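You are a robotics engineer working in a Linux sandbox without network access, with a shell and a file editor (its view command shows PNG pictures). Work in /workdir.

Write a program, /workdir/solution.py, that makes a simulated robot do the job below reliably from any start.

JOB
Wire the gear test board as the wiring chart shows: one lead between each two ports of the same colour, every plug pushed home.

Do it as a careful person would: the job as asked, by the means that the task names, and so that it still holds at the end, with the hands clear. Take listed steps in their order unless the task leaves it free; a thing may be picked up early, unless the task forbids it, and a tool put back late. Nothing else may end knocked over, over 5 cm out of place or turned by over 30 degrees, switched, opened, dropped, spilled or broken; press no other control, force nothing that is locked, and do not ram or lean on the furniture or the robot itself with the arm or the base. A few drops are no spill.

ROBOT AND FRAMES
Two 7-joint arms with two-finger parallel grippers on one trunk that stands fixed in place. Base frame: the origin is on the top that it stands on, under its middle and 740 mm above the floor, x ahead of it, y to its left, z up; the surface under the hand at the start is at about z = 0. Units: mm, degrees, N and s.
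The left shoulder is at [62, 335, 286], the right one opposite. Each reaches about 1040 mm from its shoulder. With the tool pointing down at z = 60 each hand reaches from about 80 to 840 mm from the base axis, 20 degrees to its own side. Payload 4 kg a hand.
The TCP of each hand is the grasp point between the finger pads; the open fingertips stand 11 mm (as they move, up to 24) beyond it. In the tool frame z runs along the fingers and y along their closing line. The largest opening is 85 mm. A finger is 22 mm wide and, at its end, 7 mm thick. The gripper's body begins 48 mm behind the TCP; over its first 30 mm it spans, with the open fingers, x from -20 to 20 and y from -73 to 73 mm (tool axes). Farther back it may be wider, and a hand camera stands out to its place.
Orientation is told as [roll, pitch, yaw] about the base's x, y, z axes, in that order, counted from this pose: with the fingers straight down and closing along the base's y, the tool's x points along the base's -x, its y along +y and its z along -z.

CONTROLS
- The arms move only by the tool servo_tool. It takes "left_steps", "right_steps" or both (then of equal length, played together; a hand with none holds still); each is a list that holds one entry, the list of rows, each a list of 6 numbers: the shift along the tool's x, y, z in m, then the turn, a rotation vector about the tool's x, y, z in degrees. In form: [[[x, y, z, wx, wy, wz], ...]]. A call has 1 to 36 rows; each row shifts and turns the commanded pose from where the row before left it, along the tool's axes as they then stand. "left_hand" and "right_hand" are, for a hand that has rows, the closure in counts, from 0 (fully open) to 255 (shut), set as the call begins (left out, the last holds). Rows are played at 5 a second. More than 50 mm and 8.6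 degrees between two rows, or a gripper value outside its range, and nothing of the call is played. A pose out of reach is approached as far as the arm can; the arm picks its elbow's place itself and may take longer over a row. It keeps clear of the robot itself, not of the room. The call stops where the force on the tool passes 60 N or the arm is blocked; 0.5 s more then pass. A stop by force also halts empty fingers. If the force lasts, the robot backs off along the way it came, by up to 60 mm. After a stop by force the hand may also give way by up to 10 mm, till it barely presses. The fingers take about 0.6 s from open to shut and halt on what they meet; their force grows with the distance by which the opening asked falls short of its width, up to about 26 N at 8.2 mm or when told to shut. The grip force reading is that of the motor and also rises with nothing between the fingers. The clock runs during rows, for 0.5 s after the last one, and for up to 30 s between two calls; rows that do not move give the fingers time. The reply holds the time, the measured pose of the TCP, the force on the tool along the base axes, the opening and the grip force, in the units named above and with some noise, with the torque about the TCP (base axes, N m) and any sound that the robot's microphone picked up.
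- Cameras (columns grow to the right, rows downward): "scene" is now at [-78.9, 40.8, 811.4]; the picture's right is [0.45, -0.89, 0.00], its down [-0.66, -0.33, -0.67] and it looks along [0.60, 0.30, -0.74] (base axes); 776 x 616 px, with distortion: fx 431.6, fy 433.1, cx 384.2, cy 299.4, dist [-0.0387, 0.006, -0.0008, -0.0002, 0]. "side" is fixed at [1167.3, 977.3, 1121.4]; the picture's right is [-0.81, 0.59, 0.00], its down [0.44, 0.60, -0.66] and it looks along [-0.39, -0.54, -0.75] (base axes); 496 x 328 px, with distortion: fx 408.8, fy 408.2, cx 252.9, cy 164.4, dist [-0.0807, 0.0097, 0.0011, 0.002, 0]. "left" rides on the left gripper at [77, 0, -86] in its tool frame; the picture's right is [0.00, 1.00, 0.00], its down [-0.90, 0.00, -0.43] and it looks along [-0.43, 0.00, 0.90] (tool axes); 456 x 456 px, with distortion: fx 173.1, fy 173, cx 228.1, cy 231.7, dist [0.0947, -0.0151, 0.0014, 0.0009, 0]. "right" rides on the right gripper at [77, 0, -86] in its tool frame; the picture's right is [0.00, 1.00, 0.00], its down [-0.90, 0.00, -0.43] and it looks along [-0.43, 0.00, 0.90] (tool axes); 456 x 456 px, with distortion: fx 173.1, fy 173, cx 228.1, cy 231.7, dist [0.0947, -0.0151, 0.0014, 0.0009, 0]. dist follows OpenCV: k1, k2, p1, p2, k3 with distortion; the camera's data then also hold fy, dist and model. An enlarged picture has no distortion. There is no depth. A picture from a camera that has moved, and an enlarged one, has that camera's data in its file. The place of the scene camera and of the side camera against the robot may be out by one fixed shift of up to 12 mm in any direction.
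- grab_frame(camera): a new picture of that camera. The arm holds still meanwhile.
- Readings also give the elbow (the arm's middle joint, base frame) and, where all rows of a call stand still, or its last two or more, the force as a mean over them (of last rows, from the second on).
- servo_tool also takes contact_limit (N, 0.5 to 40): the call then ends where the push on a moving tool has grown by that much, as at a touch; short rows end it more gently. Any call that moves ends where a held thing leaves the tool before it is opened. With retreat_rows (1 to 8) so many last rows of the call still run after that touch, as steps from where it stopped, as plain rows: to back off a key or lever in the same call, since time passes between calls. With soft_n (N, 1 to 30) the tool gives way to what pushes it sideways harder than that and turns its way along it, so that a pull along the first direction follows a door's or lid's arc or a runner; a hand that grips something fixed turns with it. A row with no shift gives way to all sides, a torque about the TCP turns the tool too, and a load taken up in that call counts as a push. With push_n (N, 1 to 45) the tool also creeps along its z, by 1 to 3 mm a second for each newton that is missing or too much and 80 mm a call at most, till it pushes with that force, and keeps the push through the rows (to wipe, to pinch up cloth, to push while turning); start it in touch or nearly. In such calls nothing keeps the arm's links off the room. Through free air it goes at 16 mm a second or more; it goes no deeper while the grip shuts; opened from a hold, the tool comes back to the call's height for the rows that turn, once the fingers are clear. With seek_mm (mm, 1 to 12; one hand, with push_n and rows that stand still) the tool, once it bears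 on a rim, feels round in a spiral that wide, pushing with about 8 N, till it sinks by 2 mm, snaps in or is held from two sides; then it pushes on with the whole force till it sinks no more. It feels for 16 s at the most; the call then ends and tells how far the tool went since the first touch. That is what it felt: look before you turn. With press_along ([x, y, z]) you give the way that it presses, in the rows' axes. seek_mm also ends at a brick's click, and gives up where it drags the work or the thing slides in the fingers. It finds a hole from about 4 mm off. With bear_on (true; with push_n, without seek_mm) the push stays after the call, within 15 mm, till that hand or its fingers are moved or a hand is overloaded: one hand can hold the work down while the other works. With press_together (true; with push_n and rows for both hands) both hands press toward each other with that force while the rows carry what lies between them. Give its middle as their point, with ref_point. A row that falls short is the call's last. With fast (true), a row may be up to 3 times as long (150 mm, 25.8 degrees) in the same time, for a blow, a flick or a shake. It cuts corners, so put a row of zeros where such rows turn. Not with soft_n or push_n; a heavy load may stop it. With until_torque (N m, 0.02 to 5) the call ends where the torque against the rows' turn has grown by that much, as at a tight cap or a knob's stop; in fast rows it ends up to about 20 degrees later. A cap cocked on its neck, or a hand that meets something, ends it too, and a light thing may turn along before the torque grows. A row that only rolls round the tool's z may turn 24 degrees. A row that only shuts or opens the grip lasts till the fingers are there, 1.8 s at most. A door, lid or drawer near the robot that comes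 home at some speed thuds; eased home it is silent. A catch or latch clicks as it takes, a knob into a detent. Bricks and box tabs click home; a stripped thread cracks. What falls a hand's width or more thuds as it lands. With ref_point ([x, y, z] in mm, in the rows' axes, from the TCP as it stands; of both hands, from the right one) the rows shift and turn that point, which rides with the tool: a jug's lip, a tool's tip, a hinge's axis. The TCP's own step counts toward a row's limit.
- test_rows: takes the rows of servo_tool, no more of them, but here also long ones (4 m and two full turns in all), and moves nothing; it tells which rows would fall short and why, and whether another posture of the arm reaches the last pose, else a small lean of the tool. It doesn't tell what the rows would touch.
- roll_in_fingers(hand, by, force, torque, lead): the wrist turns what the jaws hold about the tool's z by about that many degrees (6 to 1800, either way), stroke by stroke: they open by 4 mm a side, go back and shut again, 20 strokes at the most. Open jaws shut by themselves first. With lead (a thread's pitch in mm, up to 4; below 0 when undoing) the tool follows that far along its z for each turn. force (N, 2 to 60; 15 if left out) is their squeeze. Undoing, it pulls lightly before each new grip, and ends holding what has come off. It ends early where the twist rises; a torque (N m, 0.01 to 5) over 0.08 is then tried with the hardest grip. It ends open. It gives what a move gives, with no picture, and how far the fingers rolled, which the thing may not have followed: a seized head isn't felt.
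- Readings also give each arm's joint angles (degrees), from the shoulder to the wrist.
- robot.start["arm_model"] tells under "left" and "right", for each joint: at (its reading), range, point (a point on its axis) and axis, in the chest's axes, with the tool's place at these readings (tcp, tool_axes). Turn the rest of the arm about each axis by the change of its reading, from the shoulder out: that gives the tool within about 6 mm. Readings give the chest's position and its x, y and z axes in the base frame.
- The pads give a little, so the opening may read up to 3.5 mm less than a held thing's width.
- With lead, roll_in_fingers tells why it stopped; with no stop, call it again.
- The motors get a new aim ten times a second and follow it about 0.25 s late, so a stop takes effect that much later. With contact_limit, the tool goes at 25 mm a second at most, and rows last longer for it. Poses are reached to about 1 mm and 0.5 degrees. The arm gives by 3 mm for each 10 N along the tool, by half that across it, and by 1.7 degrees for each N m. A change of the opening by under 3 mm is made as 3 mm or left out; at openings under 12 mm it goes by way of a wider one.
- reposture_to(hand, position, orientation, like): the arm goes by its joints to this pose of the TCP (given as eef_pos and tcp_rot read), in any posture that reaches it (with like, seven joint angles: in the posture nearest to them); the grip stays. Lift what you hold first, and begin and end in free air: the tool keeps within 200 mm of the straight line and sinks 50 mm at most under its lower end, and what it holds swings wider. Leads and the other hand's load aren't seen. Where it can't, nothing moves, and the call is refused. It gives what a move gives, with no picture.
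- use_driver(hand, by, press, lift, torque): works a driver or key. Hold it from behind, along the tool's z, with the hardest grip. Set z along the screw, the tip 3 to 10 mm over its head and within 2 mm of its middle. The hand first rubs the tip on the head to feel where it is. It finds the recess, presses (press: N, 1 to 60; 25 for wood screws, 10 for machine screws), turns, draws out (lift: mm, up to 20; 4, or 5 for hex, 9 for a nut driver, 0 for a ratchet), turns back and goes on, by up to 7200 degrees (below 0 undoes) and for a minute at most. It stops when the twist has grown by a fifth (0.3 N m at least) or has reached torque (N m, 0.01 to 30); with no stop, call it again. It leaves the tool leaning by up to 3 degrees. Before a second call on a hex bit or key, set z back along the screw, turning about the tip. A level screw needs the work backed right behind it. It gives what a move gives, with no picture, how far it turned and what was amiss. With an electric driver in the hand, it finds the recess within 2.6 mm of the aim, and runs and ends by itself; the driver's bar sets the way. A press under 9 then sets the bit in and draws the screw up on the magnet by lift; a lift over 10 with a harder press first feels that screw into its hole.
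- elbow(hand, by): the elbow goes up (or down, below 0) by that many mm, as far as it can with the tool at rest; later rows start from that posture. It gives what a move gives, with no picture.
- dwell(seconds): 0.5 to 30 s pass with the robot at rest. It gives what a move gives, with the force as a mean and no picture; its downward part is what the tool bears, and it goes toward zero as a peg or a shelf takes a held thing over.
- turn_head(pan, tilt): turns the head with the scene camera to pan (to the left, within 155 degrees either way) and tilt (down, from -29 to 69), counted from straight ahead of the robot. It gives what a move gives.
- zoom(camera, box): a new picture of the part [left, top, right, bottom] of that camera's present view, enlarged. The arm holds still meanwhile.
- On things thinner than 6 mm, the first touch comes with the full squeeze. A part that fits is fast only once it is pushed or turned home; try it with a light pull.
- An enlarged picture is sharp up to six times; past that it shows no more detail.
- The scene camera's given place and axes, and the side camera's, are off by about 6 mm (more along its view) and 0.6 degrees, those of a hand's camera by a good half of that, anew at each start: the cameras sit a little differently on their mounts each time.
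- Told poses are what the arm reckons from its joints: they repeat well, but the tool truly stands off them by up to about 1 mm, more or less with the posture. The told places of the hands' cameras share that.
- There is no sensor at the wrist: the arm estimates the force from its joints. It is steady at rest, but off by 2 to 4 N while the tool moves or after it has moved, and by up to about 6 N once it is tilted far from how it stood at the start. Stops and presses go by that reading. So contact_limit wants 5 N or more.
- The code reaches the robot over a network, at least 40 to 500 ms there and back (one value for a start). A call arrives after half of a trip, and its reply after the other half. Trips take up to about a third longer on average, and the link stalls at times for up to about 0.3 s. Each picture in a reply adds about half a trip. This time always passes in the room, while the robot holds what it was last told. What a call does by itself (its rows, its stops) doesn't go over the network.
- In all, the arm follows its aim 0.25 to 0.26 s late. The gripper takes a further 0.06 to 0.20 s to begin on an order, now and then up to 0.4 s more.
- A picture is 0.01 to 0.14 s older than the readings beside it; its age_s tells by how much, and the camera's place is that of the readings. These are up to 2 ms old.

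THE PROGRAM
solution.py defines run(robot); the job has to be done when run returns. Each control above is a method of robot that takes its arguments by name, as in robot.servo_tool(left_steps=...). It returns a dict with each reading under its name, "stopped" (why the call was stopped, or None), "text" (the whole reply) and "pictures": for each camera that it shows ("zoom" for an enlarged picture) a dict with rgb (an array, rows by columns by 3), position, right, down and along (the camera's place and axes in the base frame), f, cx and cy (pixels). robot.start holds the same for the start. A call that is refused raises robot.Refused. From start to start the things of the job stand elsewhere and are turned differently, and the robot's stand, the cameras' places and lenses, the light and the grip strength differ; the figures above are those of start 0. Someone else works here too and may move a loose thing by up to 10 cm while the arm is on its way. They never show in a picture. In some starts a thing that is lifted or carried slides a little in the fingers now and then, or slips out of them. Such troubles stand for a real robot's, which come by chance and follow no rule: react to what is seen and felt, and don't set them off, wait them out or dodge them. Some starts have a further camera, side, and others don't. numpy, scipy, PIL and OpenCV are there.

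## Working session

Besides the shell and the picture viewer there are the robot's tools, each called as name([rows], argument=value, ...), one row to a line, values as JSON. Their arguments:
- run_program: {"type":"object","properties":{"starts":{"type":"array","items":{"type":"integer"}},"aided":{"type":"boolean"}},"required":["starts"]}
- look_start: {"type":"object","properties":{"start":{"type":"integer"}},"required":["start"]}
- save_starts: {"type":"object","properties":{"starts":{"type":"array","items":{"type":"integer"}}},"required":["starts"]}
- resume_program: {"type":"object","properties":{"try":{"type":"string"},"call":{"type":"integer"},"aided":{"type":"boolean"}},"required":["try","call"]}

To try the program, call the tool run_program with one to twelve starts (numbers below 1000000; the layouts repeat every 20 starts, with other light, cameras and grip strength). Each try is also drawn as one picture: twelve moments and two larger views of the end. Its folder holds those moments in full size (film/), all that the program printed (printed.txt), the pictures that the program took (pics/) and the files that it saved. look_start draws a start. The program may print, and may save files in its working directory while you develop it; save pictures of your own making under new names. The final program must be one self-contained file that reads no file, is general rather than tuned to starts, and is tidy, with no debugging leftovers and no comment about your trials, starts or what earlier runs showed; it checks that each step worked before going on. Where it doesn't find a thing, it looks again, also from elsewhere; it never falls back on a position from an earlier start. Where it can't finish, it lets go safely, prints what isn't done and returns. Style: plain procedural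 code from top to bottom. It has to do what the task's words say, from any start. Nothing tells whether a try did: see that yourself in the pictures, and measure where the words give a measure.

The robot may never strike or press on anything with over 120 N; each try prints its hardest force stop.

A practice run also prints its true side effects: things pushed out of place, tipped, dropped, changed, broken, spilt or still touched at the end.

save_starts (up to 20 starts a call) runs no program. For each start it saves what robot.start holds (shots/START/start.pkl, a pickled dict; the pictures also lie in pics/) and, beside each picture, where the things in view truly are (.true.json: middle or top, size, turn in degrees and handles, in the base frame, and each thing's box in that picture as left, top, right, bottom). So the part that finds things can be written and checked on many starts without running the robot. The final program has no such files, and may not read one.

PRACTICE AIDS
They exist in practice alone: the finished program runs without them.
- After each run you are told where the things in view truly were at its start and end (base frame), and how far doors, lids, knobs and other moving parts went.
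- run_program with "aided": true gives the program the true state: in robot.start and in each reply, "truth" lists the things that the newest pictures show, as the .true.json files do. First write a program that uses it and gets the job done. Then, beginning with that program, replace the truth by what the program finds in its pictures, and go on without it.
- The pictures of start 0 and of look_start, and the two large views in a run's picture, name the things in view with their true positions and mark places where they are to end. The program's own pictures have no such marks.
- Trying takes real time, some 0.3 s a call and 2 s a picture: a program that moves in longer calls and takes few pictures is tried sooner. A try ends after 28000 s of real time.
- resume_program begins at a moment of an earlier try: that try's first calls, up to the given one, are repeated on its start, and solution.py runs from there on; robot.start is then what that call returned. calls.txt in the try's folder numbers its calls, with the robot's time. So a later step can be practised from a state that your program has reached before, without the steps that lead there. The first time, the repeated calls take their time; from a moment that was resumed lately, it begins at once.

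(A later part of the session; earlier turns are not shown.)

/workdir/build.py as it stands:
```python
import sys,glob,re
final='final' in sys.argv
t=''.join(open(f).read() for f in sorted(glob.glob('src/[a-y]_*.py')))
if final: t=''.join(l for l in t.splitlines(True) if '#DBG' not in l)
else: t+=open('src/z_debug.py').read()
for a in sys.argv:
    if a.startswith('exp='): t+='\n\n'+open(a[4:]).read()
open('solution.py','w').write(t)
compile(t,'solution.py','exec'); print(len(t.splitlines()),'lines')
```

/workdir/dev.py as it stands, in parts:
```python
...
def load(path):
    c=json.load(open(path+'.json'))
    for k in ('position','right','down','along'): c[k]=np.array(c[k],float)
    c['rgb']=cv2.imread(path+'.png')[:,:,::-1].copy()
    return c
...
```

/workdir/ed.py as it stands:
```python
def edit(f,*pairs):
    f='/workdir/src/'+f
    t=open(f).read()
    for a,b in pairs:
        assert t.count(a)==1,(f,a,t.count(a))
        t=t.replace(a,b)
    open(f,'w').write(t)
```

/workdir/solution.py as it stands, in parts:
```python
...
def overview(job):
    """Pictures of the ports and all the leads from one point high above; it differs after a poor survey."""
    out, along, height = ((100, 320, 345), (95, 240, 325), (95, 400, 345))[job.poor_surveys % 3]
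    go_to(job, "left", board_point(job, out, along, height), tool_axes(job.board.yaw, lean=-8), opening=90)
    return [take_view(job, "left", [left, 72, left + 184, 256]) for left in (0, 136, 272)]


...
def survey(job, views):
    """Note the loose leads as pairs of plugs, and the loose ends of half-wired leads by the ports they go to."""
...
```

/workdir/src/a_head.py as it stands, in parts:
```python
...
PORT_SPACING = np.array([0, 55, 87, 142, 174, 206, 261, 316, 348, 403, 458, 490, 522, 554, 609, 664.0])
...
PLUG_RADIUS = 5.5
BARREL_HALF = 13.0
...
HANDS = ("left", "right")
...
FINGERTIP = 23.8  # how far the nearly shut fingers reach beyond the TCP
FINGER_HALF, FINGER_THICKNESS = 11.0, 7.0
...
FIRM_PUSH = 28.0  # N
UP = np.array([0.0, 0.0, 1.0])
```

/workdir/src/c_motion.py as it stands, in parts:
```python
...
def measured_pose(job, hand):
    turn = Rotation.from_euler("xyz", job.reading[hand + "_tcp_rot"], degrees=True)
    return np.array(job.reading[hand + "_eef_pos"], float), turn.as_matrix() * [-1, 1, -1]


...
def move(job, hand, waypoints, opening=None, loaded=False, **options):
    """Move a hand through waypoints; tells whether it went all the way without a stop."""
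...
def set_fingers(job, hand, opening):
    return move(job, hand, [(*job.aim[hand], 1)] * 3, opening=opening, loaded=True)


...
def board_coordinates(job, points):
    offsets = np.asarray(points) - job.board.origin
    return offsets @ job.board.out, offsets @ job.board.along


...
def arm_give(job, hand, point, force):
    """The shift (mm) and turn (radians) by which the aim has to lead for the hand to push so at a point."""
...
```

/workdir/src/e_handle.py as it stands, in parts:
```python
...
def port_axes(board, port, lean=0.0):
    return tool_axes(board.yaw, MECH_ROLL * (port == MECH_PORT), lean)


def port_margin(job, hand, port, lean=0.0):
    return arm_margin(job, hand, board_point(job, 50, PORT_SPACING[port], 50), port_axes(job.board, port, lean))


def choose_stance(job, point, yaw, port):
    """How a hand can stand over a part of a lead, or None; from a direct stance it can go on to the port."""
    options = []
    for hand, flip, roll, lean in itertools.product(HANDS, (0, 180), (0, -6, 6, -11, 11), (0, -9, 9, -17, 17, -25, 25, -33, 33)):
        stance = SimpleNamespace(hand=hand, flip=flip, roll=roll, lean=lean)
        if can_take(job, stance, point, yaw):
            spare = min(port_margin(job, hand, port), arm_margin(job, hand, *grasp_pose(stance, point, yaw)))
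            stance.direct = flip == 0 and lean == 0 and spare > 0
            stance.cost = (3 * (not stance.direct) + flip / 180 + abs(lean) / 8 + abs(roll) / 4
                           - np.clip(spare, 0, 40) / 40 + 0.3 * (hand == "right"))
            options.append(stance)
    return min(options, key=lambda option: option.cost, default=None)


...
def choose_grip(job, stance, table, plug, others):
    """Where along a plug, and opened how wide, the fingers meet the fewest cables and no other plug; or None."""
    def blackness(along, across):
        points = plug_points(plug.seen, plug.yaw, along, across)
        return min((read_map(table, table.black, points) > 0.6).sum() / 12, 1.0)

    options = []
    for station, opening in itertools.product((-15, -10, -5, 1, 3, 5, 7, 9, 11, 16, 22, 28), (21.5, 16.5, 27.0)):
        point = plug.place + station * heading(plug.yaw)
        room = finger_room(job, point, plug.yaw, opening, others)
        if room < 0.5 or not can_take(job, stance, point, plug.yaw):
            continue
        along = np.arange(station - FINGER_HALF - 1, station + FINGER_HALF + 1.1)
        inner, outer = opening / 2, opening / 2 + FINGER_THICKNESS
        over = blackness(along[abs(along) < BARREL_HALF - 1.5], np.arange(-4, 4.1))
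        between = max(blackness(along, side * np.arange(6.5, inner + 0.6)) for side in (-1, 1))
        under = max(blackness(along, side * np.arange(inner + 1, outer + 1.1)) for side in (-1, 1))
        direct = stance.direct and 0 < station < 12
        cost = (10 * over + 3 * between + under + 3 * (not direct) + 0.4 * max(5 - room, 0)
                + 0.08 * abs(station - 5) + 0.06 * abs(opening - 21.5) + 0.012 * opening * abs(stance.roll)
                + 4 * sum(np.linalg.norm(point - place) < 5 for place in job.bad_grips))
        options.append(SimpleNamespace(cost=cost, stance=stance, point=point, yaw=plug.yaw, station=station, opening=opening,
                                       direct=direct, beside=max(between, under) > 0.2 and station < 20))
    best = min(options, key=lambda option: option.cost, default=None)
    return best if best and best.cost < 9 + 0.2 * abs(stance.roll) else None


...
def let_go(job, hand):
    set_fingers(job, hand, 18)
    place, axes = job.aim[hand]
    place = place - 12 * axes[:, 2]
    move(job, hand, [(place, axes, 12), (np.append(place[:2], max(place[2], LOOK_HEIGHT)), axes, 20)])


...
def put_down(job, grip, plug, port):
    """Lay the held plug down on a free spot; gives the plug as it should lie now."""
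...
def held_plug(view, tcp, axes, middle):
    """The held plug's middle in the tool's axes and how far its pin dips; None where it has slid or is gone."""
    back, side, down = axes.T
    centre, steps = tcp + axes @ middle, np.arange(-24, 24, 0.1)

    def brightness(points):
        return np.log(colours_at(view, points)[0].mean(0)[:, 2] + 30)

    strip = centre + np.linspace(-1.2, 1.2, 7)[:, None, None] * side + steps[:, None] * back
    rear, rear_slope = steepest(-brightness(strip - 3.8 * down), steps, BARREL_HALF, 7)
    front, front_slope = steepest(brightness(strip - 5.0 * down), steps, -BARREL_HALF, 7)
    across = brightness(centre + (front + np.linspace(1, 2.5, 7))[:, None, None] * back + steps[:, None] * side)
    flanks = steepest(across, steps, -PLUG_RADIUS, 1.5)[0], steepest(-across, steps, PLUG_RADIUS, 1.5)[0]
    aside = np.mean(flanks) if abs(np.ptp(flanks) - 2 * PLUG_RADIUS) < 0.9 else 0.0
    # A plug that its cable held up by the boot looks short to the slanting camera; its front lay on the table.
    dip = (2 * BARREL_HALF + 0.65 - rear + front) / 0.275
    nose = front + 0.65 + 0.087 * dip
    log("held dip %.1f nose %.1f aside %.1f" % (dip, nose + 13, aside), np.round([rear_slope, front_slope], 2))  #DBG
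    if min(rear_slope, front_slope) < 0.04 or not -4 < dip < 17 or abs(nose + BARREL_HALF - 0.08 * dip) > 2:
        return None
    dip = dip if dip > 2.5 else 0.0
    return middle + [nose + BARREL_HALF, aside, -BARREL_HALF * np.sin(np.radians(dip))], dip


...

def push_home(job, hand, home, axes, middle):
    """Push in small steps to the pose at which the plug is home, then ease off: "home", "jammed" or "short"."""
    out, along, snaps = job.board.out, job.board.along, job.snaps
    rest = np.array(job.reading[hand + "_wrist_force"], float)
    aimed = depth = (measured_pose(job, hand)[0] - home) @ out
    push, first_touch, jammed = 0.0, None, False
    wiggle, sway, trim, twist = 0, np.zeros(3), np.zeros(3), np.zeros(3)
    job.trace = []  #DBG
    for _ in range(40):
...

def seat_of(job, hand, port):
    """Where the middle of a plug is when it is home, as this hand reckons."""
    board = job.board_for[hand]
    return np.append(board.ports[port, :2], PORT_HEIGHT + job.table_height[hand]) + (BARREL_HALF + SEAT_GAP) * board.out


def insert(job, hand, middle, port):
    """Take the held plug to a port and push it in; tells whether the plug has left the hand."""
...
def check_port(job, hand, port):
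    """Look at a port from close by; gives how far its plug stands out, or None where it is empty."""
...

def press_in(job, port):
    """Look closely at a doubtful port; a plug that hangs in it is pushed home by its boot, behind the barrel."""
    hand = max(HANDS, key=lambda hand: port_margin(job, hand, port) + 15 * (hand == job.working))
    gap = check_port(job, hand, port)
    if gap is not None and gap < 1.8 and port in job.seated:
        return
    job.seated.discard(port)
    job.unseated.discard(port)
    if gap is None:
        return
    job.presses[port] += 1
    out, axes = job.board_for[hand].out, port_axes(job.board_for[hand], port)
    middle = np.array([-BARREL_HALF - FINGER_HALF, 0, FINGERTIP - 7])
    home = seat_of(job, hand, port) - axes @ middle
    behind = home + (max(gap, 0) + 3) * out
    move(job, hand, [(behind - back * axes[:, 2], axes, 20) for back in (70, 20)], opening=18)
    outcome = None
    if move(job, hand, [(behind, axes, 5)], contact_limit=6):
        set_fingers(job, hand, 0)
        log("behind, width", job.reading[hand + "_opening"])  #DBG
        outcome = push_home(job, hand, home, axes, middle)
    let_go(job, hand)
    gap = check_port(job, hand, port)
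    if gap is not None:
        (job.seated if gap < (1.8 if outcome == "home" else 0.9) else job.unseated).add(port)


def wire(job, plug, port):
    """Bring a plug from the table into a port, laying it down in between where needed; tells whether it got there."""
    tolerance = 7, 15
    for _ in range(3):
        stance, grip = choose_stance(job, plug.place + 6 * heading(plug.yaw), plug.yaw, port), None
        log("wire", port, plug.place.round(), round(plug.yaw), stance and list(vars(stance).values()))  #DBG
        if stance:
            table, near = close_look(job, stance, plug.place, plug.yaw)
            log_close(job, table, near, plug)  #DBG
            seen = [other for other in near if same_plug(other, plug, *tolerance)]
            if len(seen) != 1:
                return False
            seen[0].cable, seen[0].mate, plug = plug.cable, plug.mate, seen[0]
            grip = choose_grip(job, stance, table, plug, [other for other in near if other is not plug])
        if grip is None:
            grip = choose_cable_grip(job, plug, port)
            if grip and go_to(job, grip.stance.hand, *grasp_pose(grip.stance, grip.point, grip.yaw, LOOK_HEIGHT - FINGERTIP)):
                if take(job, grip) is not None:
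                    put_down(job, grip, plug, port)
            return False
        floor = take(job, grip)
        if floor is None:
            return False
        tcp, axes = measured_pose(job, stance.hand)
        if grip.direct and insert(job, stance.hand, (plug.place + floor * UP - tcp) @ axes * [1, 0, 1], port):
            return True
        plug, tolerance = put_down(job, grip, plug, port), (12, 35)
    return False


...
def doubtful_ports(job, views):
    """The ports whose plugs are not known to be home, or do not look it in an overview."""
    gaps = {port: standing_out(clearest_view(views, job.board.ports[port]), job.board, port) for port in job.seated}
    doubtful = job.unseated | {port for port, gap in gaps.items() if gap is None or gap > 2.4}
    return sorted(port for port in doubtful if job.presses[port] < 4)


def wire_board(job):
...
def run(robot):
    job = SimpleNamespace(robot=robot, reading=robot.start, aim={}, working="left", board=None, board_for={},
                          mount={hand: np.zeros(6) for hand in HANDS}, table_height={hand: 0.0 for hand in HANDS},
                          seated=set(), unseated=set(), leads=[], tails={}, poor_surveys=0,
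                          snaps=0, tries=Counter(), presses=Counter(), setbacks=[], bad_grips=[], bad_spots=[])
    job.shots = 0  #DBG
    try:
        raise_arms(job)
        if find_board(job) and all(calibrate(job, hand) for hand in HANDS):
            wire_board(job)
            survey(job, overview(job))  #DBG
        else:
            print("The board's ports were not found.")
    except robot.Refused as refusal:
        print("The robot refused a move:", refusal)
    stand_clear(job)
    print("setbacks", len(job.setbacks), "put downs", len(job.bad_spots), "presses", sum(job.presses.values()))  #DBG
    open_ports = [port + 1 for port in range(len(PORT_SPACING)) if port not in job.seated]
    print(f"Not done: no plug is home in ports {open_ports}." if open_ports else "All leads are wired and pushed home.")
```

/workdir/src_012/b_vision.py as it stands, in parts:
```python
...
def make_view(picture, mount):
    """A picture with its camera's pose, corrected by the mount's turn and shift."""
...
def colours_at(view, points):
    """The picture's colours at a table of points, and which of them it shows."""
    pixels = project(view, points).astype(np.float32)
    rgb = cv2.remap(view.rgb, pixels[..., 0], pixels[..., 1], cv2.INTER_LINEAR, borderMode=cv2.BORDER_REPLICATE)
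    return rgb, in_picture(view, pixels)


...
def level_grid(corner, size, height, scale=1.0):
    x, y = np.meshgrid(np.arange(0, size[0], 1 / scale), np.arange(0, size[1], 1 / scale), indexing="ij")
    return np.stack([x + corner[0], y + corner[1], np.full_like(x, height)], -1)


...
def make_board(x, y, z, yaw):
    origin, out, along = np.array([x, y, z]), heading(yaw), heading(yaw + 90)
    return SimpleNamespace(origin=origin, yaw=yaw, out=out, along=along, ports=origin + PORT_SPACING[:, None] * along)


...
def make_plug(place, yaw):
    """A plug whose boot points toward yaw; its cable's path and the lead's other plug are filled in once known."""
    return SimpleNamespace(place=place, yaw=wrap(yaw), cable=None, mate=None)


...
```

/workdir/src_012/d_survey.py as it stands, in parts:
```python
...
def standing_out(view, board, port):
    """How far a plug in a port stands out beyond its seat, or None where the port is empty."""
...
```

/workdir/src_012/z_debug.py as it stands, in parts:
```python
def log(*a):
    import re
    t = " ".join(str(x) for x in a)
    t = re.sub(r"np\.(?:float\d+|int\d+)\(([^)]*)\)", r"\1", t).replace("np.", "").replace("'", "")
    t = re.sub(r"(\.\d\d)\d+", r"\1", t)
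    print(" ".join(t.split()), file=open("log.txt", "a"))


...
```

View /workdir/v/m.png

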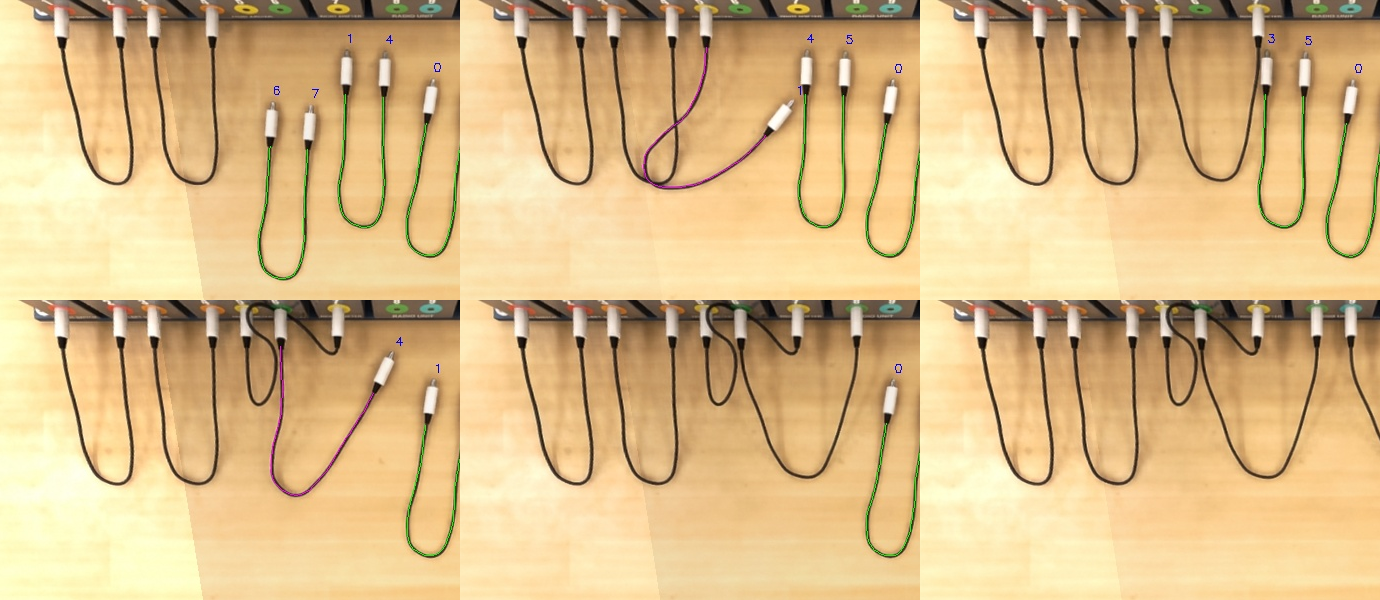

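```bash
cd /workdir && cat > off.py <<'E'
"""offline helpers: views of a run, with the run's calibration"""
import glob,json,re,numpy as np,cv2,importlib.util,subprocess
def sol():
    t=''.join(open(f).read() for f in sorted(glob.glob('/workdir/src/[a-y]_*.py')))
    import types; m=types.ModuleType('s'); exec(t,m.__dict__); m.log=lambda *a:None
    for n in ('log_survey','log_close','log_take','log_held','log_move'): setattr(m,n,m.log)
    return m
S=sol()
def calib(run):
    o={}
    for l in open(f'/workdir/runs/{run}/log.txt'):
        if l.startswith('calib'):
            v=np.array(re.findall(r'\[([^\]]*)\]',l)[1].split(),float); o[l.split()[1]]=(v[:6],S.make_board(*v[6:]))
    return o
def files(run): return sorted(glob.glob(f'/workdir/runs/{run}/pics/*_zoom.png'),key=lambda f:int(f.split('/')[-1].split('_')[0]))
def picture(f):
    p=json.load(open(f[:-4]+'.json')); p['rgb']=cv2.imread(f)[:,:,::-1]; return p
def view(run,n,hand='left'): return S.make_view(picture(files(run)[n-1]),calib(run)[hand][0])
E
python - <<'E'
from off import *
run='015_start34'
print({k:v for k,v in picture(files(run)[76]).items() if k!='rgb'})
for hand in ('left','right'):
  for n in (76,77,78):
    v=view(run,n,hand); b=calib(run)[hand][1]
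    print(hand,n,v.eye.round(1),[S.standing_out(v,b,p) for p in (4,5)])
E
grep -B2 "^check" runs/015_start34/log.txt | cut -c1-120
```

```text
{'position': [612.5, 80.8, 204.9], 'right': [-0.0005, -1.0, 0.0035], 'down': [-0.9017, 0.0019, 0.4323], 'along': [-0.4323, -0.0029, -0.9017], 'f': 882.9, 'cx': 233.6, 'cy': 191.5, 'age_s': 0.046}
left 76 [614.7  44.7 203.5] [np.float64(2.3046283391368028), np.float64(4.016286854399306)]
left 77 [614.4  77.3 202.4] [np.float64(2.0678754670793054), np.float64(3.534801836935381)]
left 78 [614.   76.6 203.3] [np.float64(1.803477342312545), np.float64(3.270591116456463)]
right 76 [612.4  46.7 207.4] [np.float64(-0.2008851379598674), np.float64(1.0223450731946868)]
right 77 [612.1  79.3 206.3] [np.float64(-0.4412109522759934), np.float64(0.781852505420774)]
right 78 [611.7  78.6 207.3] [np.float64(-0.46057693555047974), np.float64(0.5179942513481933)]
    l 590.8 8 goal [549.3, 513.7, 340.0] [549.2, 512.0, 341.1] [0.0, 0.2, 179.8] F [-0.7, 0.9, 1.8] op 83.2 q [-10.8, 29
    r 594.8 13 goal [535.8, 47.6, 120.0] [535.9, 47.1, 120.2] [0.1, 0.0, -180.0] F [-0.2, -1.9, 0.2] op 42.3 q [37.1, 49
check 4 76 -0.20
    r 596.0 1 goal [535.7, 79.6, 120.0] [535.5, 79.7, 119.1] [0.2, -0.1, -179.9] F [-1.3, -1.4, 0.4] op 42.3 q [39.7, 52
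check 5 77 0.78
--
    r 626.0 5 goal [538.7, 77.6, 120.0] [538.6, 77.4, 119.6] [-0.2, 0.0, 179.8] F [-0.3, -3.4, 0.5] op 17.9 q [39.4, 52.
    r 627.4 1 goal [535.7, 79.6, 120.0] [535.4, 79.8, 119.9] [-0.2, 0.0, 179.8] F [0.3, -3.2, 0.8] op 42.8 q [39.7, 52.5
check 5 78 0.51
```

```bash
cd /workdir && python - <<'E'
from ed import edit
t=open('src/e_handle.py').read()
a=t.index('def push_home('); b=t.index('def seat_of(')
t=t[:a]+'''def bear(job, hand, place, axes, point, push, lead):
    """Aim so many mm toward the board from a pose, and allow for what else the arm gives as it pushes so at a point."""
    out = job.board.out
    shift, turn = arm_give(job, hand, point, -push * out)
    aim = place + shift - 0.1 * push * UP - (lead + shift @ out) * out
    return move(job, hand, [(aim, Rotation.from_rotvec(turn).as_matrix() @ axes, 10)], loaded=True)


def push_home(job, hand, home, axes, middle):
    """Push in small steps to the pose at which the plug is home, then ease off: "home", "jammed" or "short"."""
    out, along, snaps = job.board.out, job.board.along, job.snaps
    rest = np.array(job.reading[hand + "_wrist_force"], float)
    aimed = depth = (measured_pose(job, hand)[0] - home) @ out
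    push, first_touch, jammed = 0.0, None, False
    wiggle, sway, trim, twist = 0, np.zeros(3), np.zeros(3), np.zeros(3)
    job.trace = []  #DBG
    for _ in range(40):
        snapped = job.snaps > snaps
        if not snapped and (wiggle or push > FIRM_PUSH):
            # A plug that binds in the hole goes in as its boot is led round through the straight line.
            wiggle += 1
            sway = 0.9 * np.cos(wiggle * np.pi / 6) * along - 4 * np.sin(wiggle * np.pi / 6) * UP
        aimed -= 0.6 if wiggle and not snapped else 4 if depth > 14 else 2.5 if push > 3 or depth < 8 else 1.8
        if not bear(job, hand, home + sway + trim, Rotation.from_rotvec(twist).as_matrix() @ axes,
                    home + depth * out + axes @ middle, push + 2 * (depth < 14), -aimed):
            break
        place, pushed_axes = measured_pose(job, hand)
        before, depth = depth, (place - home) @ out
        push = max((job.reading[hand + "_wrist_force"] - rest) @ out, 0)
        job.trace.append("%.1f:%.0f(%.1f,%.1f)%s" % (depth, push, *(place - home)[1:], "S" * ("snap" in job.reading["text"])))  #DBG
        if push > 5:
            astray, allowed = place - home - sway - depth * out, np.array([0, 0.5, 0.2])
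            trim = np.clip(trim - 0.7 * (astray - np.clip(astray, -allowed, allowed)), -3, 3)
            twist -= 0.3 * Rotation.from_matrix(pushed_axes @ axes.T).as_rotvec()
        if first_touch is None and push > 3:
            first_touch = depth, push
        stuck = first_touch and push > first_touch[1] + 11 and first_touch[0] - depth < 0.06 * (push - first_touch[1])
        jammed = (depth > 7.3 and (stuck or push > 22)) or (depth > 11.5 and push > 9)
        jammed = jammed and -middle[0] < BARREL_HALF + 5
        pressed_home = snapped and (push > 23 or (push > 16 and before - depth < 0.4))
        # The plug may slide in the fingers only till they come near the board.
        slid_through = depth < -np.clip(-middle[0], 3, 5)
        if jammed or pressed_home or slid_through or wiggle > 12 or depth - aimed > 32:
            break
    move(job, hand, [(measured_pose(job, hand)[0], axes, 6)], loaded=True)
    log("push", "home" if job.snaps > snaps else "jammed" if jammed else "short", trim[1:].round(1), " ".join(job.trace))  #DBG
    return "home" if job.snaps > snaps else "jammed" if jammed else "short"


'''+t[b:]
a=t.index('def press_in('); b=t.index('def wire(')
t=t[:a]+'''def grip_in_port(job, hand, place, axes):
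    """Come down round a plug that hangs in a port and close the fingers; gives their opening."""
    move(job, hand, [(place - back * axes[:, 2], axes, 20) for back in (70, 20)], opening=18)
    if move(job, hand, [(place, axes, 5)], contact_limit=6):
        set_fingers(job, hand, 0)
    log("grip in port, width", job.reading[hand + "_opening"])  #DBG
    return job.reading[hand + "_opening"]


def press_in(job, hand, port, gap):
    """Push a hanging plug home from behind its barrel, where the fingers cannot slide; tells whether it snapped in."""
    axes = port_axes(job.board_for[hand], port)
    middle = np.array([-BARREL_HALF - FINGER_HALF, 0, FINGERTIP - 7])
    home = seat_of(job, hand, port) - axes @ middle
    held = grip_in_port(job, hand, home + (gap + 3) * job.board.out, axes) < 12.2
    snapped = held and push_home(job, hand, home, axes, middle) == "home"
    let_go(job, hand)
    return snapped


def unplug(job, hand, port, gap):
    """Pull a plug out of its port and lay it down on the table; tells whether it came."""
    out, axes = job.board.out, port_axes(job.board_for[hand], port)
    station = 8
    middle = np.array([-station, 0, FINGERTIP - 4.5])
    place = seat_of(job, hand, port) - axes @ middle + gap * out
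    held = 9.5 < grip_in_port(job, hand, place, axes) < 12.2
    rest = np.array(job.reading[hand + "_wrist_force"], float)
    lead = pull = drawn = 0.0
    while held and drawn < 24 and lead - drawn < 24:
        lead += 3
        held = bear(job, hand, place, axes, place + axes @ middle, -pull, -lead) and job.reading[hand + "_opening"] > 9.5
        pull, drawn = (rest - job.reading[hand + "_wrist_force"]) @ out, (measured_pose(job, hand)[0] - place) @ out
        log("pull %.1f %.0f" % (drawn, pull), job.reading[hand + "_opening"])  #DBG
    move(job, hand, [(measured_pose(job, hand)[0], axes, 6)], loaded=True)
    if not held or drawn < 24:
        let_go(job, hand)
        return False
    plug = make_plug(np.append((place + axes @ middle + drawn * out)[:2], PLUG_RADIUS), job.board.yaw)
    plug.mate = job.mates[port]
    stance = SimpleNamespace(hand=hand, flip=0, roll=0, lean=0)
    put_down(job, SimpleNamespace(stance=stance, point=plug.place + station * out, yaw=plug.yaw, station=station), plug, port)
    return True


def mend_port(job, port):
    """Look closely at a doubtful port; a plug that hangs in it is pushed home, or else pulled out to begin anew."""
    hand = max(HANDS, key=lambda hand: port_margin(job, hand, port) + 15 * (hand == job.working))
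    gap = check_port(job, hand, port)
    if gap is not None and gap < 3 and port in job.seated:
        return
    job.seated.discard(port)
    job.unseated.discard(port)
    job.mends[port] += 1
    if gap is None:
        return
    if press_in(job, hand, port, max(gap, 1)):
        job.seated.add(port)
    elif not unplug(job, hand, port, max(gap, 1) + 1):
        job.unseated.add(port)


'''+t[b:]
open('src/e_handle.py','w').write(t)
edit('e_handle.py',('job.presses[port] < 4','job.mends[port] < 4'),('            press_in(job, port)\n','            mend_port(job, port)\n'),
 ('presses=Counter(), ','mends=Counter(), '),('sum(job.presses.values())','sum(job.mends.values())'),('"presses"','"mends"'),
 ('leads=[], tails={}, poor','leads=[], tails={}, mates={}, poor'),
 ('''        if grip.direct and insert(''','''        job.mates[port] = plug.mate
        if grip.direct and insert('''),
 ('abs(nose + BARREL_HALF - 0.08 * dip) > 2:','abs(nose + BARREL_HALF - 0.08 * dip) > 3.5:'),
 ('''        direct = stance.direct and 0 < station < 12
''','''        direct = stance.direct and 0 < station < 12 and not (aloft and between > 0.3)
'''),
 ('''    options = []
    for station, opening in itertools.product((-15,''','''    # Near a port that is taken, a cable beside the plug hangs in the air and would be carried along between the fingers.
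    out, offset = board_coordinates(job, plug.place)
    aloft = out < 110 and any(abs(offset - PORT_SPACING[port]) < 30 for port in job.seated | job.unseated)
    options = []
    for station, opening in itertools.product((-15,'''))
E
python - <<'E'
import pickle,numpy as np,re
s=pickle.load(open('/workdir/shots/14/start.pkl','rb'))
print(s['left_joint angles'],s['arm_model']['left']['at'])
E
awk '$2>625 && $2<637' runs/015_start34/calls.txt | tr '\n' ';'; head -3 runs/015_start34/log.txt | cut -c1-200
```

```text
[59.3, -7.5, 29.2, 93.3, 4.0, 93.3, 150.1] [59.31, -7.54, 29.24, 93.3, 3.95, 93.31, 150.14]
419 626.0 s servo_tool;420 627.4 s servo_tool;421 627.6 s zoom;422 628.7 s servo_tool;423 632.6 s servo_tool;424 635.8 s servo_tool;425 636.0 s zoom;426 636.4 s zoom;427 636.6 s zoom;    l 23.9 5 goal [630.0, 260.0, 300.0] [630.4, 261.4, 300.2] [0.1, 0.0, -179.7] F [-0.9, 1.1, 0.6] op 85.1 q [6.8, 38.2, 0.2, 53.0, -0.2, 88.8, -6.9] el [319.0, 305.0, 616.8] None []
    l 27.7 7 goal [606.8, 468.9, 150.0] [606.7, 468.0, 150.3] [0.1, 0.1, -179.6] F [-1.4, 0.6, -0.1] op 85.1 q [-13.9, 41.9, 0.7, 74.2, -0.6, 63.8, 14.4] el [331.8, 403.1, 599.0] None []
    l 30.7 6 goal [572.5, 398.6, 130.0] [572.0, 399.2, 129.6] [0.3, -0.2, 140.9] F [-0.6, -0.1, 0.6] op 85.1 q [-13.6, 38.7, -9.6, 86.1, 7.1, 56.2, 41.2] el [312.9, 397.1, 614.9] None []
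```

save_starts(starts=[34])

```text
shots/34: start.pkl, pics/000_scene.true.json, pics/000_right.true.json, pics/000_left.true.json, pics/000_side.true.json
```

```bash
cd /workdir && cat > mkexp.py <<'E'
"""mkexp.py RUN seated unseated BODYFILE : builds a solution.py that goes on from a resumed moment"""
import sys,re,pickle,numpy as np,subprocess
run,seated,unseated,body=sys.argv[1:5]
s=pickle.load(open(f"shots/{run.split('start')[1]}/start.pkl",'rb'))
am={h:{k:np.asarray(v).tolist() for k,v in s['arm_model'][h].items() if k in('at','point','axis')} for h in('left','right')}
cam={h:{k:float(s['pictures'][h][k]) for k in('cx','cy','f')} for h in('left','right')}
cal={l.split()[1]:[float(x) for x in re.findall(r'\[([^\]]*)\]',l)[1].split()] for l in open(f'runs/{run}/log.txt') if l.startswith('calib')}
fl=float(np.median([float(x) for x in re.findall(r'floor (-?[\d.]+)',open(f'runs/{run}/log.txt').read())]))
state=re.search(r'    job = SimpleNamespace\(robot=robot.*?\]\)\n    job.shots',open('src/e_handle.py').read(),re.S).group(0)
open('exp.py','w').write(f'''
def run(robot):
{state} = 0
    job.robot=SimpleNamespace(start=dict(arm_model={am!r},pictures={{h:dict({cam!r}[h],rgb=np.zeros((456,456,3))) for h in HANDS}}),servo_tool=robot.servo_tool,zoom=robot.zoom)
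    for h,v in {cal!r}.items():
        job.mount[h]=np.array(v[:6]); job.board_for[h]=make_board(*v[6:]); job.aim[h]=measured_pose(job,h); job.table_height[h]={fl}
    job.board=job.board_for["left"]; job.seated=set([{seated}]); job.unseated=set([{unseated}])
    job.pairs=[(0,1),(2,3),(4,6),(5,7),(8,11),(9,10),(12,14),(13,15)]
    job.partner = {{port: mate for pair in job.pairs for port, mate in (pair, pair[::-1])}}
'''+''.join('    '+l for l in open(body)))
subprocess.run(['python','build.py','exp=exp.py'])
E
cat > body.py <<'E'
job.working="right"
job.mates[5]=make_plug(np.array([553,177,5.5]),-24)
mend_port(job,5)
log("after mend",job.seated,job.unseated)
wire_board(job)
survey(job, overview(job))
print(len(job.seated),job.mends)
E
grep SURVEY runs/015_start34/log.txt | sed -n 13p | sed 's/.*gaps//'; python mkexp.py 015_start34 0,1,2,3,4,6,12,13,14,15 5 body.py
```

```text
 [(0, 0.2), (1, -0.0), (2, -0.0), (3, -0.0), (4, 0.2), (5, 1.5), (6, 0.2), (12, 1.2), (13, -0.0), (14, -0.0), (15, -0.3)]
1310 lines
```

resume_program(try="015_start34", call=421)

```text
start 34: the program crashed; ended at 671 s after 43 calls; force stops 0; side effects: eg plug6 is still touched; eg c lead is still touched; picture: runs/017_start34/film.png
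truly, at the start (base frame, mm): gear lead middle [699.0, -148.0, 2.0]; white plug middle [605.0, -148.0, 6.0], turned 78.0 degrees; white plug middle [613.0, -111.0, 6.0], turned 78.0 degrees; gear lead middle [650.0, -11.0, 2.0]; white plug middle [556.0, -18.0, 6.0], turned 83.0 degrees; white plug middle [561.0, 20.0, 6.0], turned 83.0 degrees; gear lead middle [699.0, 75.0, 2.0]; white plug middle [605.0, 63.0, 6.0], turned 85.0 degrees; white plug middle [608.0, 101.0, 6.0], turned 85.0 degrees; gear lead middle [646.0, 154.0, 2.0]; white plug middle [553.0, 139.0, 6.0], turned 88.0 degrees; white plug middle [555.0, 177.0, 6.0], turned 88.0 degrees; gear lead middle [677.0, 226.0, 2.0]; white plug middle [582.0, 222.0, 6.0], turned 81.0 degrees; white plug middle [589.0, 260.0, 6.0], turned 81.0 degrees; gear lead middle [688.0, 335.0, 2.0]
truly, at the end (base frame, mm): gear lead middle [604.0, -98.0, 15.0]; white plug middle [513.0, -127.0, 30.0], turned 90.0 degrees; white plug middle [513.0, -72.0, 30.0], turned 90.0 degrees; gear lead middle [604.0, -14.0, 16.0]; white plug middle [513.0, -40.0, 30.0], turned 90.0 degrees; white plug middle [513.0, 15.0, 30.0], turned 90.0 degrees; gear lead middle [552.0, 69.0, 26.0]; white plug middle [513.0, 47.0, 30.0], turned 90.0 degrees; white plug middle [514.0, 133.0, 30.0], turned 88.0 degrees; gear lead middle [636.0, 110.0, 10.0]; white plug middle [543.0, 80.0, 30.0], turned 90.0 degrees; white plug middle [553.0, 175.0, 6.0], turned 63.0 degrees; gear lead middle [677.0, 226.0, 2.0]; white plug middle [582.0, 222.0, 6.0], turned 81.0 degrees; white plug middle [589.0, 260.0, 6.0], turned 81.0 degrees; gear lead middle [688.0, 335.0, 2.0]
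Traceback (most recent call last):
  File "solution.py", line 1306, in run
    mend_port(job,5)
    ~~~~~~~~~^^^^^^^
  File "solution.py", line 1139, in mend_port
    elif not unplug(job, hand, port, max(gap, 1) + 1):
             ~~~~~~^^^^^^^^^^^^^^^^^^^^^^^^^^^^^^^^^^
  File "solution.py", line 1122, in unplug
    put_down(job, SimpleNamespace(stance=stance, point=plug.place + station * out, yaw=plug.yaw, station=station), plug, port)
    ~~~~~~~~^^^^^^^^^^^^^^^^^^^^^^^^^^^^^^^^^^^^^^^^^^^^^^^^^^^^^^^^^^^^^^^^^^^^^^^^^^^^^^^^^^^^^^^^^^^^^^^^^^^^^^^^^^^^^^^^^^
  File "solution.py", line 927, in put_down
    place, axes = free_spot(job, grip, plug, port)
                  ~~~~~~~~~^^^^^^^^^^^^^^^^^^^^^^^
  File "solution.py", line 893, in free_spot
    table, stance = job.table, grip.stance
                    ^^^^^^^^^
AttributeError: 'types.SimpleNamespace' object has no attribute 'table'. Did you mean: 'tails'?
```

```bash
cd /workdir && python lg.py 016_start34 0 3 | cut -c1-330;  python lg.py 016_start34 | tail -n +1 | grep -c .
```

```text
0Traceback (most recent call last):
  File "/workdir/lg.py", line 6, in <module>
    for l in open(f'runs/{run}/log.txt'):
             ~~~~^^^^^^^^^^^^^^^^^^^^^^^
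FileNotFoundError: [Errno 2] No such file or directory: 'runs/016_start34/log.txt'
Traceback (most recent call last):
  File "/workdir/lg.py", line 6, in <module>
    for l in open(f'runs/{run}/log.txt'):
             ~~~~^^^^^^^^^^^^^^^^^^^^^^^
FileNotFoundError: [Errno 2] No such file or directory: 'runs/016_start34/log.txt'
```

```bash
cd /workdir && python lg.py 017_start34 0 3 | cut -c1-330 | tr '\n' ';'; cat > body.py <<'E'
job.working="right"
survey(job, overview(job))
job.mates[5]=make_plug(np.array([553,177,5.5]),-24)
mend_port(job,5)
log("after mend",job.seated,job.unseated)
wire_board(job)
survey(job, overview(job))
print(len(job.seated),job.mends)
E
python mkexp.py 015_start34 0,1,2,3,4,6,12,13,14,15 5 body.py
```

```text
check 5 1 0.76;grip in port, width 6.7;push short [ 3. -0.6] 4.9:2(-0.6,0.1) 5.0:6(-0.7,0.3) 4.9:9(-0.7,0.7) 4.9:13(-0.6,0.7) 4.8:17(-0.6,0.9) 4.8:19(-0.7,1.0) 4.9:22(-0.9,1.0) 4.8:25(-1.0,1.1) 4.8:29(-1.2,1.2) 4.8:30(-1.1,0.7) 4.5:29(-0.6,0.0) 4.5:31(-0.6,-0.6) 4.5:31;grip in port, width 10.9;pull -0.0 4 10.9;pull 0.1 8 10.9;pull 0.3 11 10.9;pull 0.8 15 10.9;pull 14.5 1 10.9;pull 17.4 0 10.9;pull 20.7 1 10.9;pull 24.0 2 10.9;pull 26.9 1 10.9;1311 lines
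```

resume_program(try="015_start34", call=421)

```text
start 34: the program ran to its end; ended at 968 s after 250 calls; force stops 0; side effects: none; picture: runs/018_start34/film.png
truly, at the start (base frame, mm): gear lead middle [699.0, -148.0, 2.0]; white plug middle [605.0, -148.0, 6.0], turned 78.0 degrees; white plug middle [613.0, -111.0, 6.0], turned 78.0 degrees; gear lead middle [650.0, -11.0, 2.0]; white plug middle [556.0, -18.0, 6.0], turned 83.0 degrees; white plug middle [561.0, 20.0, 6.0], turned 83.0 degrees; gear lead middle [699.0, 75.0, 2.0]; white plug middle [605.0, 63.0, 6.0], turned 85.0 degrees; white plug middle [608.0, 101.0, 6.0], turned 85.0 degrees; gear lead middle [646.0, 154.0, 2.0]; white plug middle [553.0, 139.0, 6.0], turned 88.0 degrees; white plug middle [555.0, 177.0, 6.0], turned 88.0 degrees; gear lead middle [677.0, 226.0, 2.0]; white plug middle [582.0, 222.0, 6.0], turned 81.0 degrees; white plug middle [589.0, 260.0, 6.0], turned 81.0 degrees; gear lead middle [688.0, 335.0, 2.0]
truly, at the end (base frame, mm): gear lead middle [604.0, -98.0, 15.0]; white plug middle [513.0, -127.0, 30.0], turned 90.0 degrees; white plug middle [513.0, -72.0, 30.0], turned 90.0 degrees; gear lead middle [604.0, -14.0, 16.0]; white plug middle [513.0, -40.0, 30.0], turned 90.0 degrees; white plug middle [513.0, 15.0, 30.0], turned 90.0 degrees; gear lead middle [540.0, 76.0, 35.0]; white plug middle [513.0, 47.0, 30.0], turned 90.0 degrees; white plug middle [514.0, 134.0, 30.0], turned 89.0 degrees; gear lead middle [602.0, 134.0, 15.0]; white plug middle [513.0, 79.0, 30.0], turned 90.0 degrees; white plug middle [513.0, 189.0, 30.0], turned 90.0 degrees; gear lead middle [599.0, 292.0, 18.0]; white plug middle [513.0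, 221.0, 30.0], turned 90.0 degrees; white plug middle [513.0, 363.0, 30.0], turned 90.0 degrees; gear lead middle [603.0, 300.0, 15.0]
16 Counter({5: 1})
```

```bash
cd /workdir && python lg.py 018_start34 1 4 | grep -v "^pull" | cut -c1-170; python - <<'E'
import cv2,numpy as np,glob
fs=sorted(glob.glob('runs/018_start34/s*.jpg')); print(len(fs))
ims=[cv2.imread(f)[:260,150:560] for f in (fs[1],fs[2],fs[-1])]
cv2.imwrite('v/m.png',np.hstack(ims))
E
```

```text
SURVEY 1 shot 3 t 635.2 plugs 5 seated 10 minlike 1.38 leads [(0,1,0),(2,3,0)] tails [(7,4,[4.0,40.0])] 
check 5 4 0.53
grip in port, width 7.3
push short [3. 1.3] 4.3:3(-0.5,0.1) 4.3:6(-0.6,0.1) 4.3:11(-0.9,0.1) 4.3:14(-0.9,0.1) 4.3:17(-1.0,0.3) 4.3:19(-1.0,0.3) 4.1:24(-1.2,0.6) 4.1:26(-1.3,0.7) 4.1:30(-1.4,0.8)
grip in port, width 10.9
put down [581. 110. 6.] 0
after mend {0, 1, 2, 3, 4, 6, 12, 13, 14, 15} set()
SURVEY 2 shot 7 t 707.4 plugs 6 seated 10 minlike 1.41 leads [(1,2,-4),(3,5,-3),(0,4,4)] tails [] 
wire 5 [581. 110. 6.] 0 [left, 0, 0, 0, True_, -0.66]
close 8 [([1.0, 0.7], 0, 1.48), ([-20.4, 62.2], 0, 0.93)]
take c0.0 st5 op21 direct touch -0.5 floor -0.5 width 10.9
shot 9 []
held dip -1.6 nose -1.0 aside 1.0 [0.2 0.14]
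push home -1.4:18(-0.2,0.0)
SURVEY 3 shot 12 t 744.9 plugs 5 seated 11 minlike 1.41 leads [(0,1,-4),(2,3,-4)] tails [(7,4,[4.0,40.0])] 
wire 7 [558. 174. 6.] -25 [left, 0, 0, 0, True_, -0.93]
close 13 [([24.6, 49.3], 17, 1.5), ([-0.1, -0.0], -3, 1.48)]
take c0.0 st5 op21 direct touch -0.4 floor -0.4 width 10.9
shot 14 []
held dip -0.5 nose -1.4 aside 0.8 [0.16 0.13]
push home -0.8:28(0.4,0.1)
SURVEY 4 shot 17 t 781.9 plugs 4 seated 12 minlike 1.42 leads [(0,1,-4),(2,3,-3)] tails [] 
wire 9 [597. 312. 6.] 3 [left, 0, 0, 0, True_, -0.72]
close 18 [([1.1, -0.4], -1, 1.49), ([-1.6, 38.6], 1, 1.5), ([-7.8, -51.1], -13, 1.49)]
take c0.0 st5 op21 direct touch -0.5 floor -0.5 width 10.9
shot 19 []
held dip -0.9 nose -1.5 aside 0.9 [0.17 0.1 ]
push home -0.8:24(0.3,0.4)
8
```

View /workdir/v/m.png

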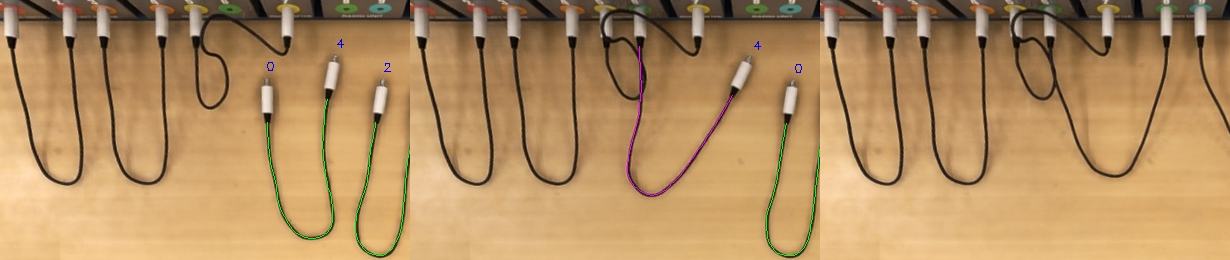

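```bash
cd /workdir && cat > ends.py <<'E'
"""ends.py RUNPREFIX : the last overview of each run, flattened onto the table"""
import sys,os
from off import *
ims=[]
for d in sorted(glob.glob(f'runs/{sys.argv[1]}_start*'),key=lambda d:int(d.split('start')[1])):
    run=d.split('/')[1]
    if len(sys.argv)>2 and run.split('start')[1] not in sys.argv[2:]: continue
    ps=[picture(f) for f in files(run)[-3:]]
    vs=[S.make_view(p,np.zeros(6)) for p in ps]; e=vs[0].eye
    grid=S.level_grid((e[0]-200,e[1]-365),(225,760),25.0,0.9)
    im=np.zeros(grid.shape,np.uint8)
    for v in (vs[0],vs[2],vs[1]):
        rgb,ok=S.colours_at(v,grid); im[ok]=rgb[ok]
    im=np.ascontiguousarray(im[:,:,::-1]); cv2.putText(im,run,(4,im.shape[0]-6),0,.5,(0,0,255)); ims.append(im)
if len(ims)%2: ims.append(0*ims[0])
cv2.imwrite('v/m.png',np.vstack([np.hstack(ims[i:i+2]) for i in range(0,len(ims),2)]))
E
python ends.py 015
```

```text
(no output)
```

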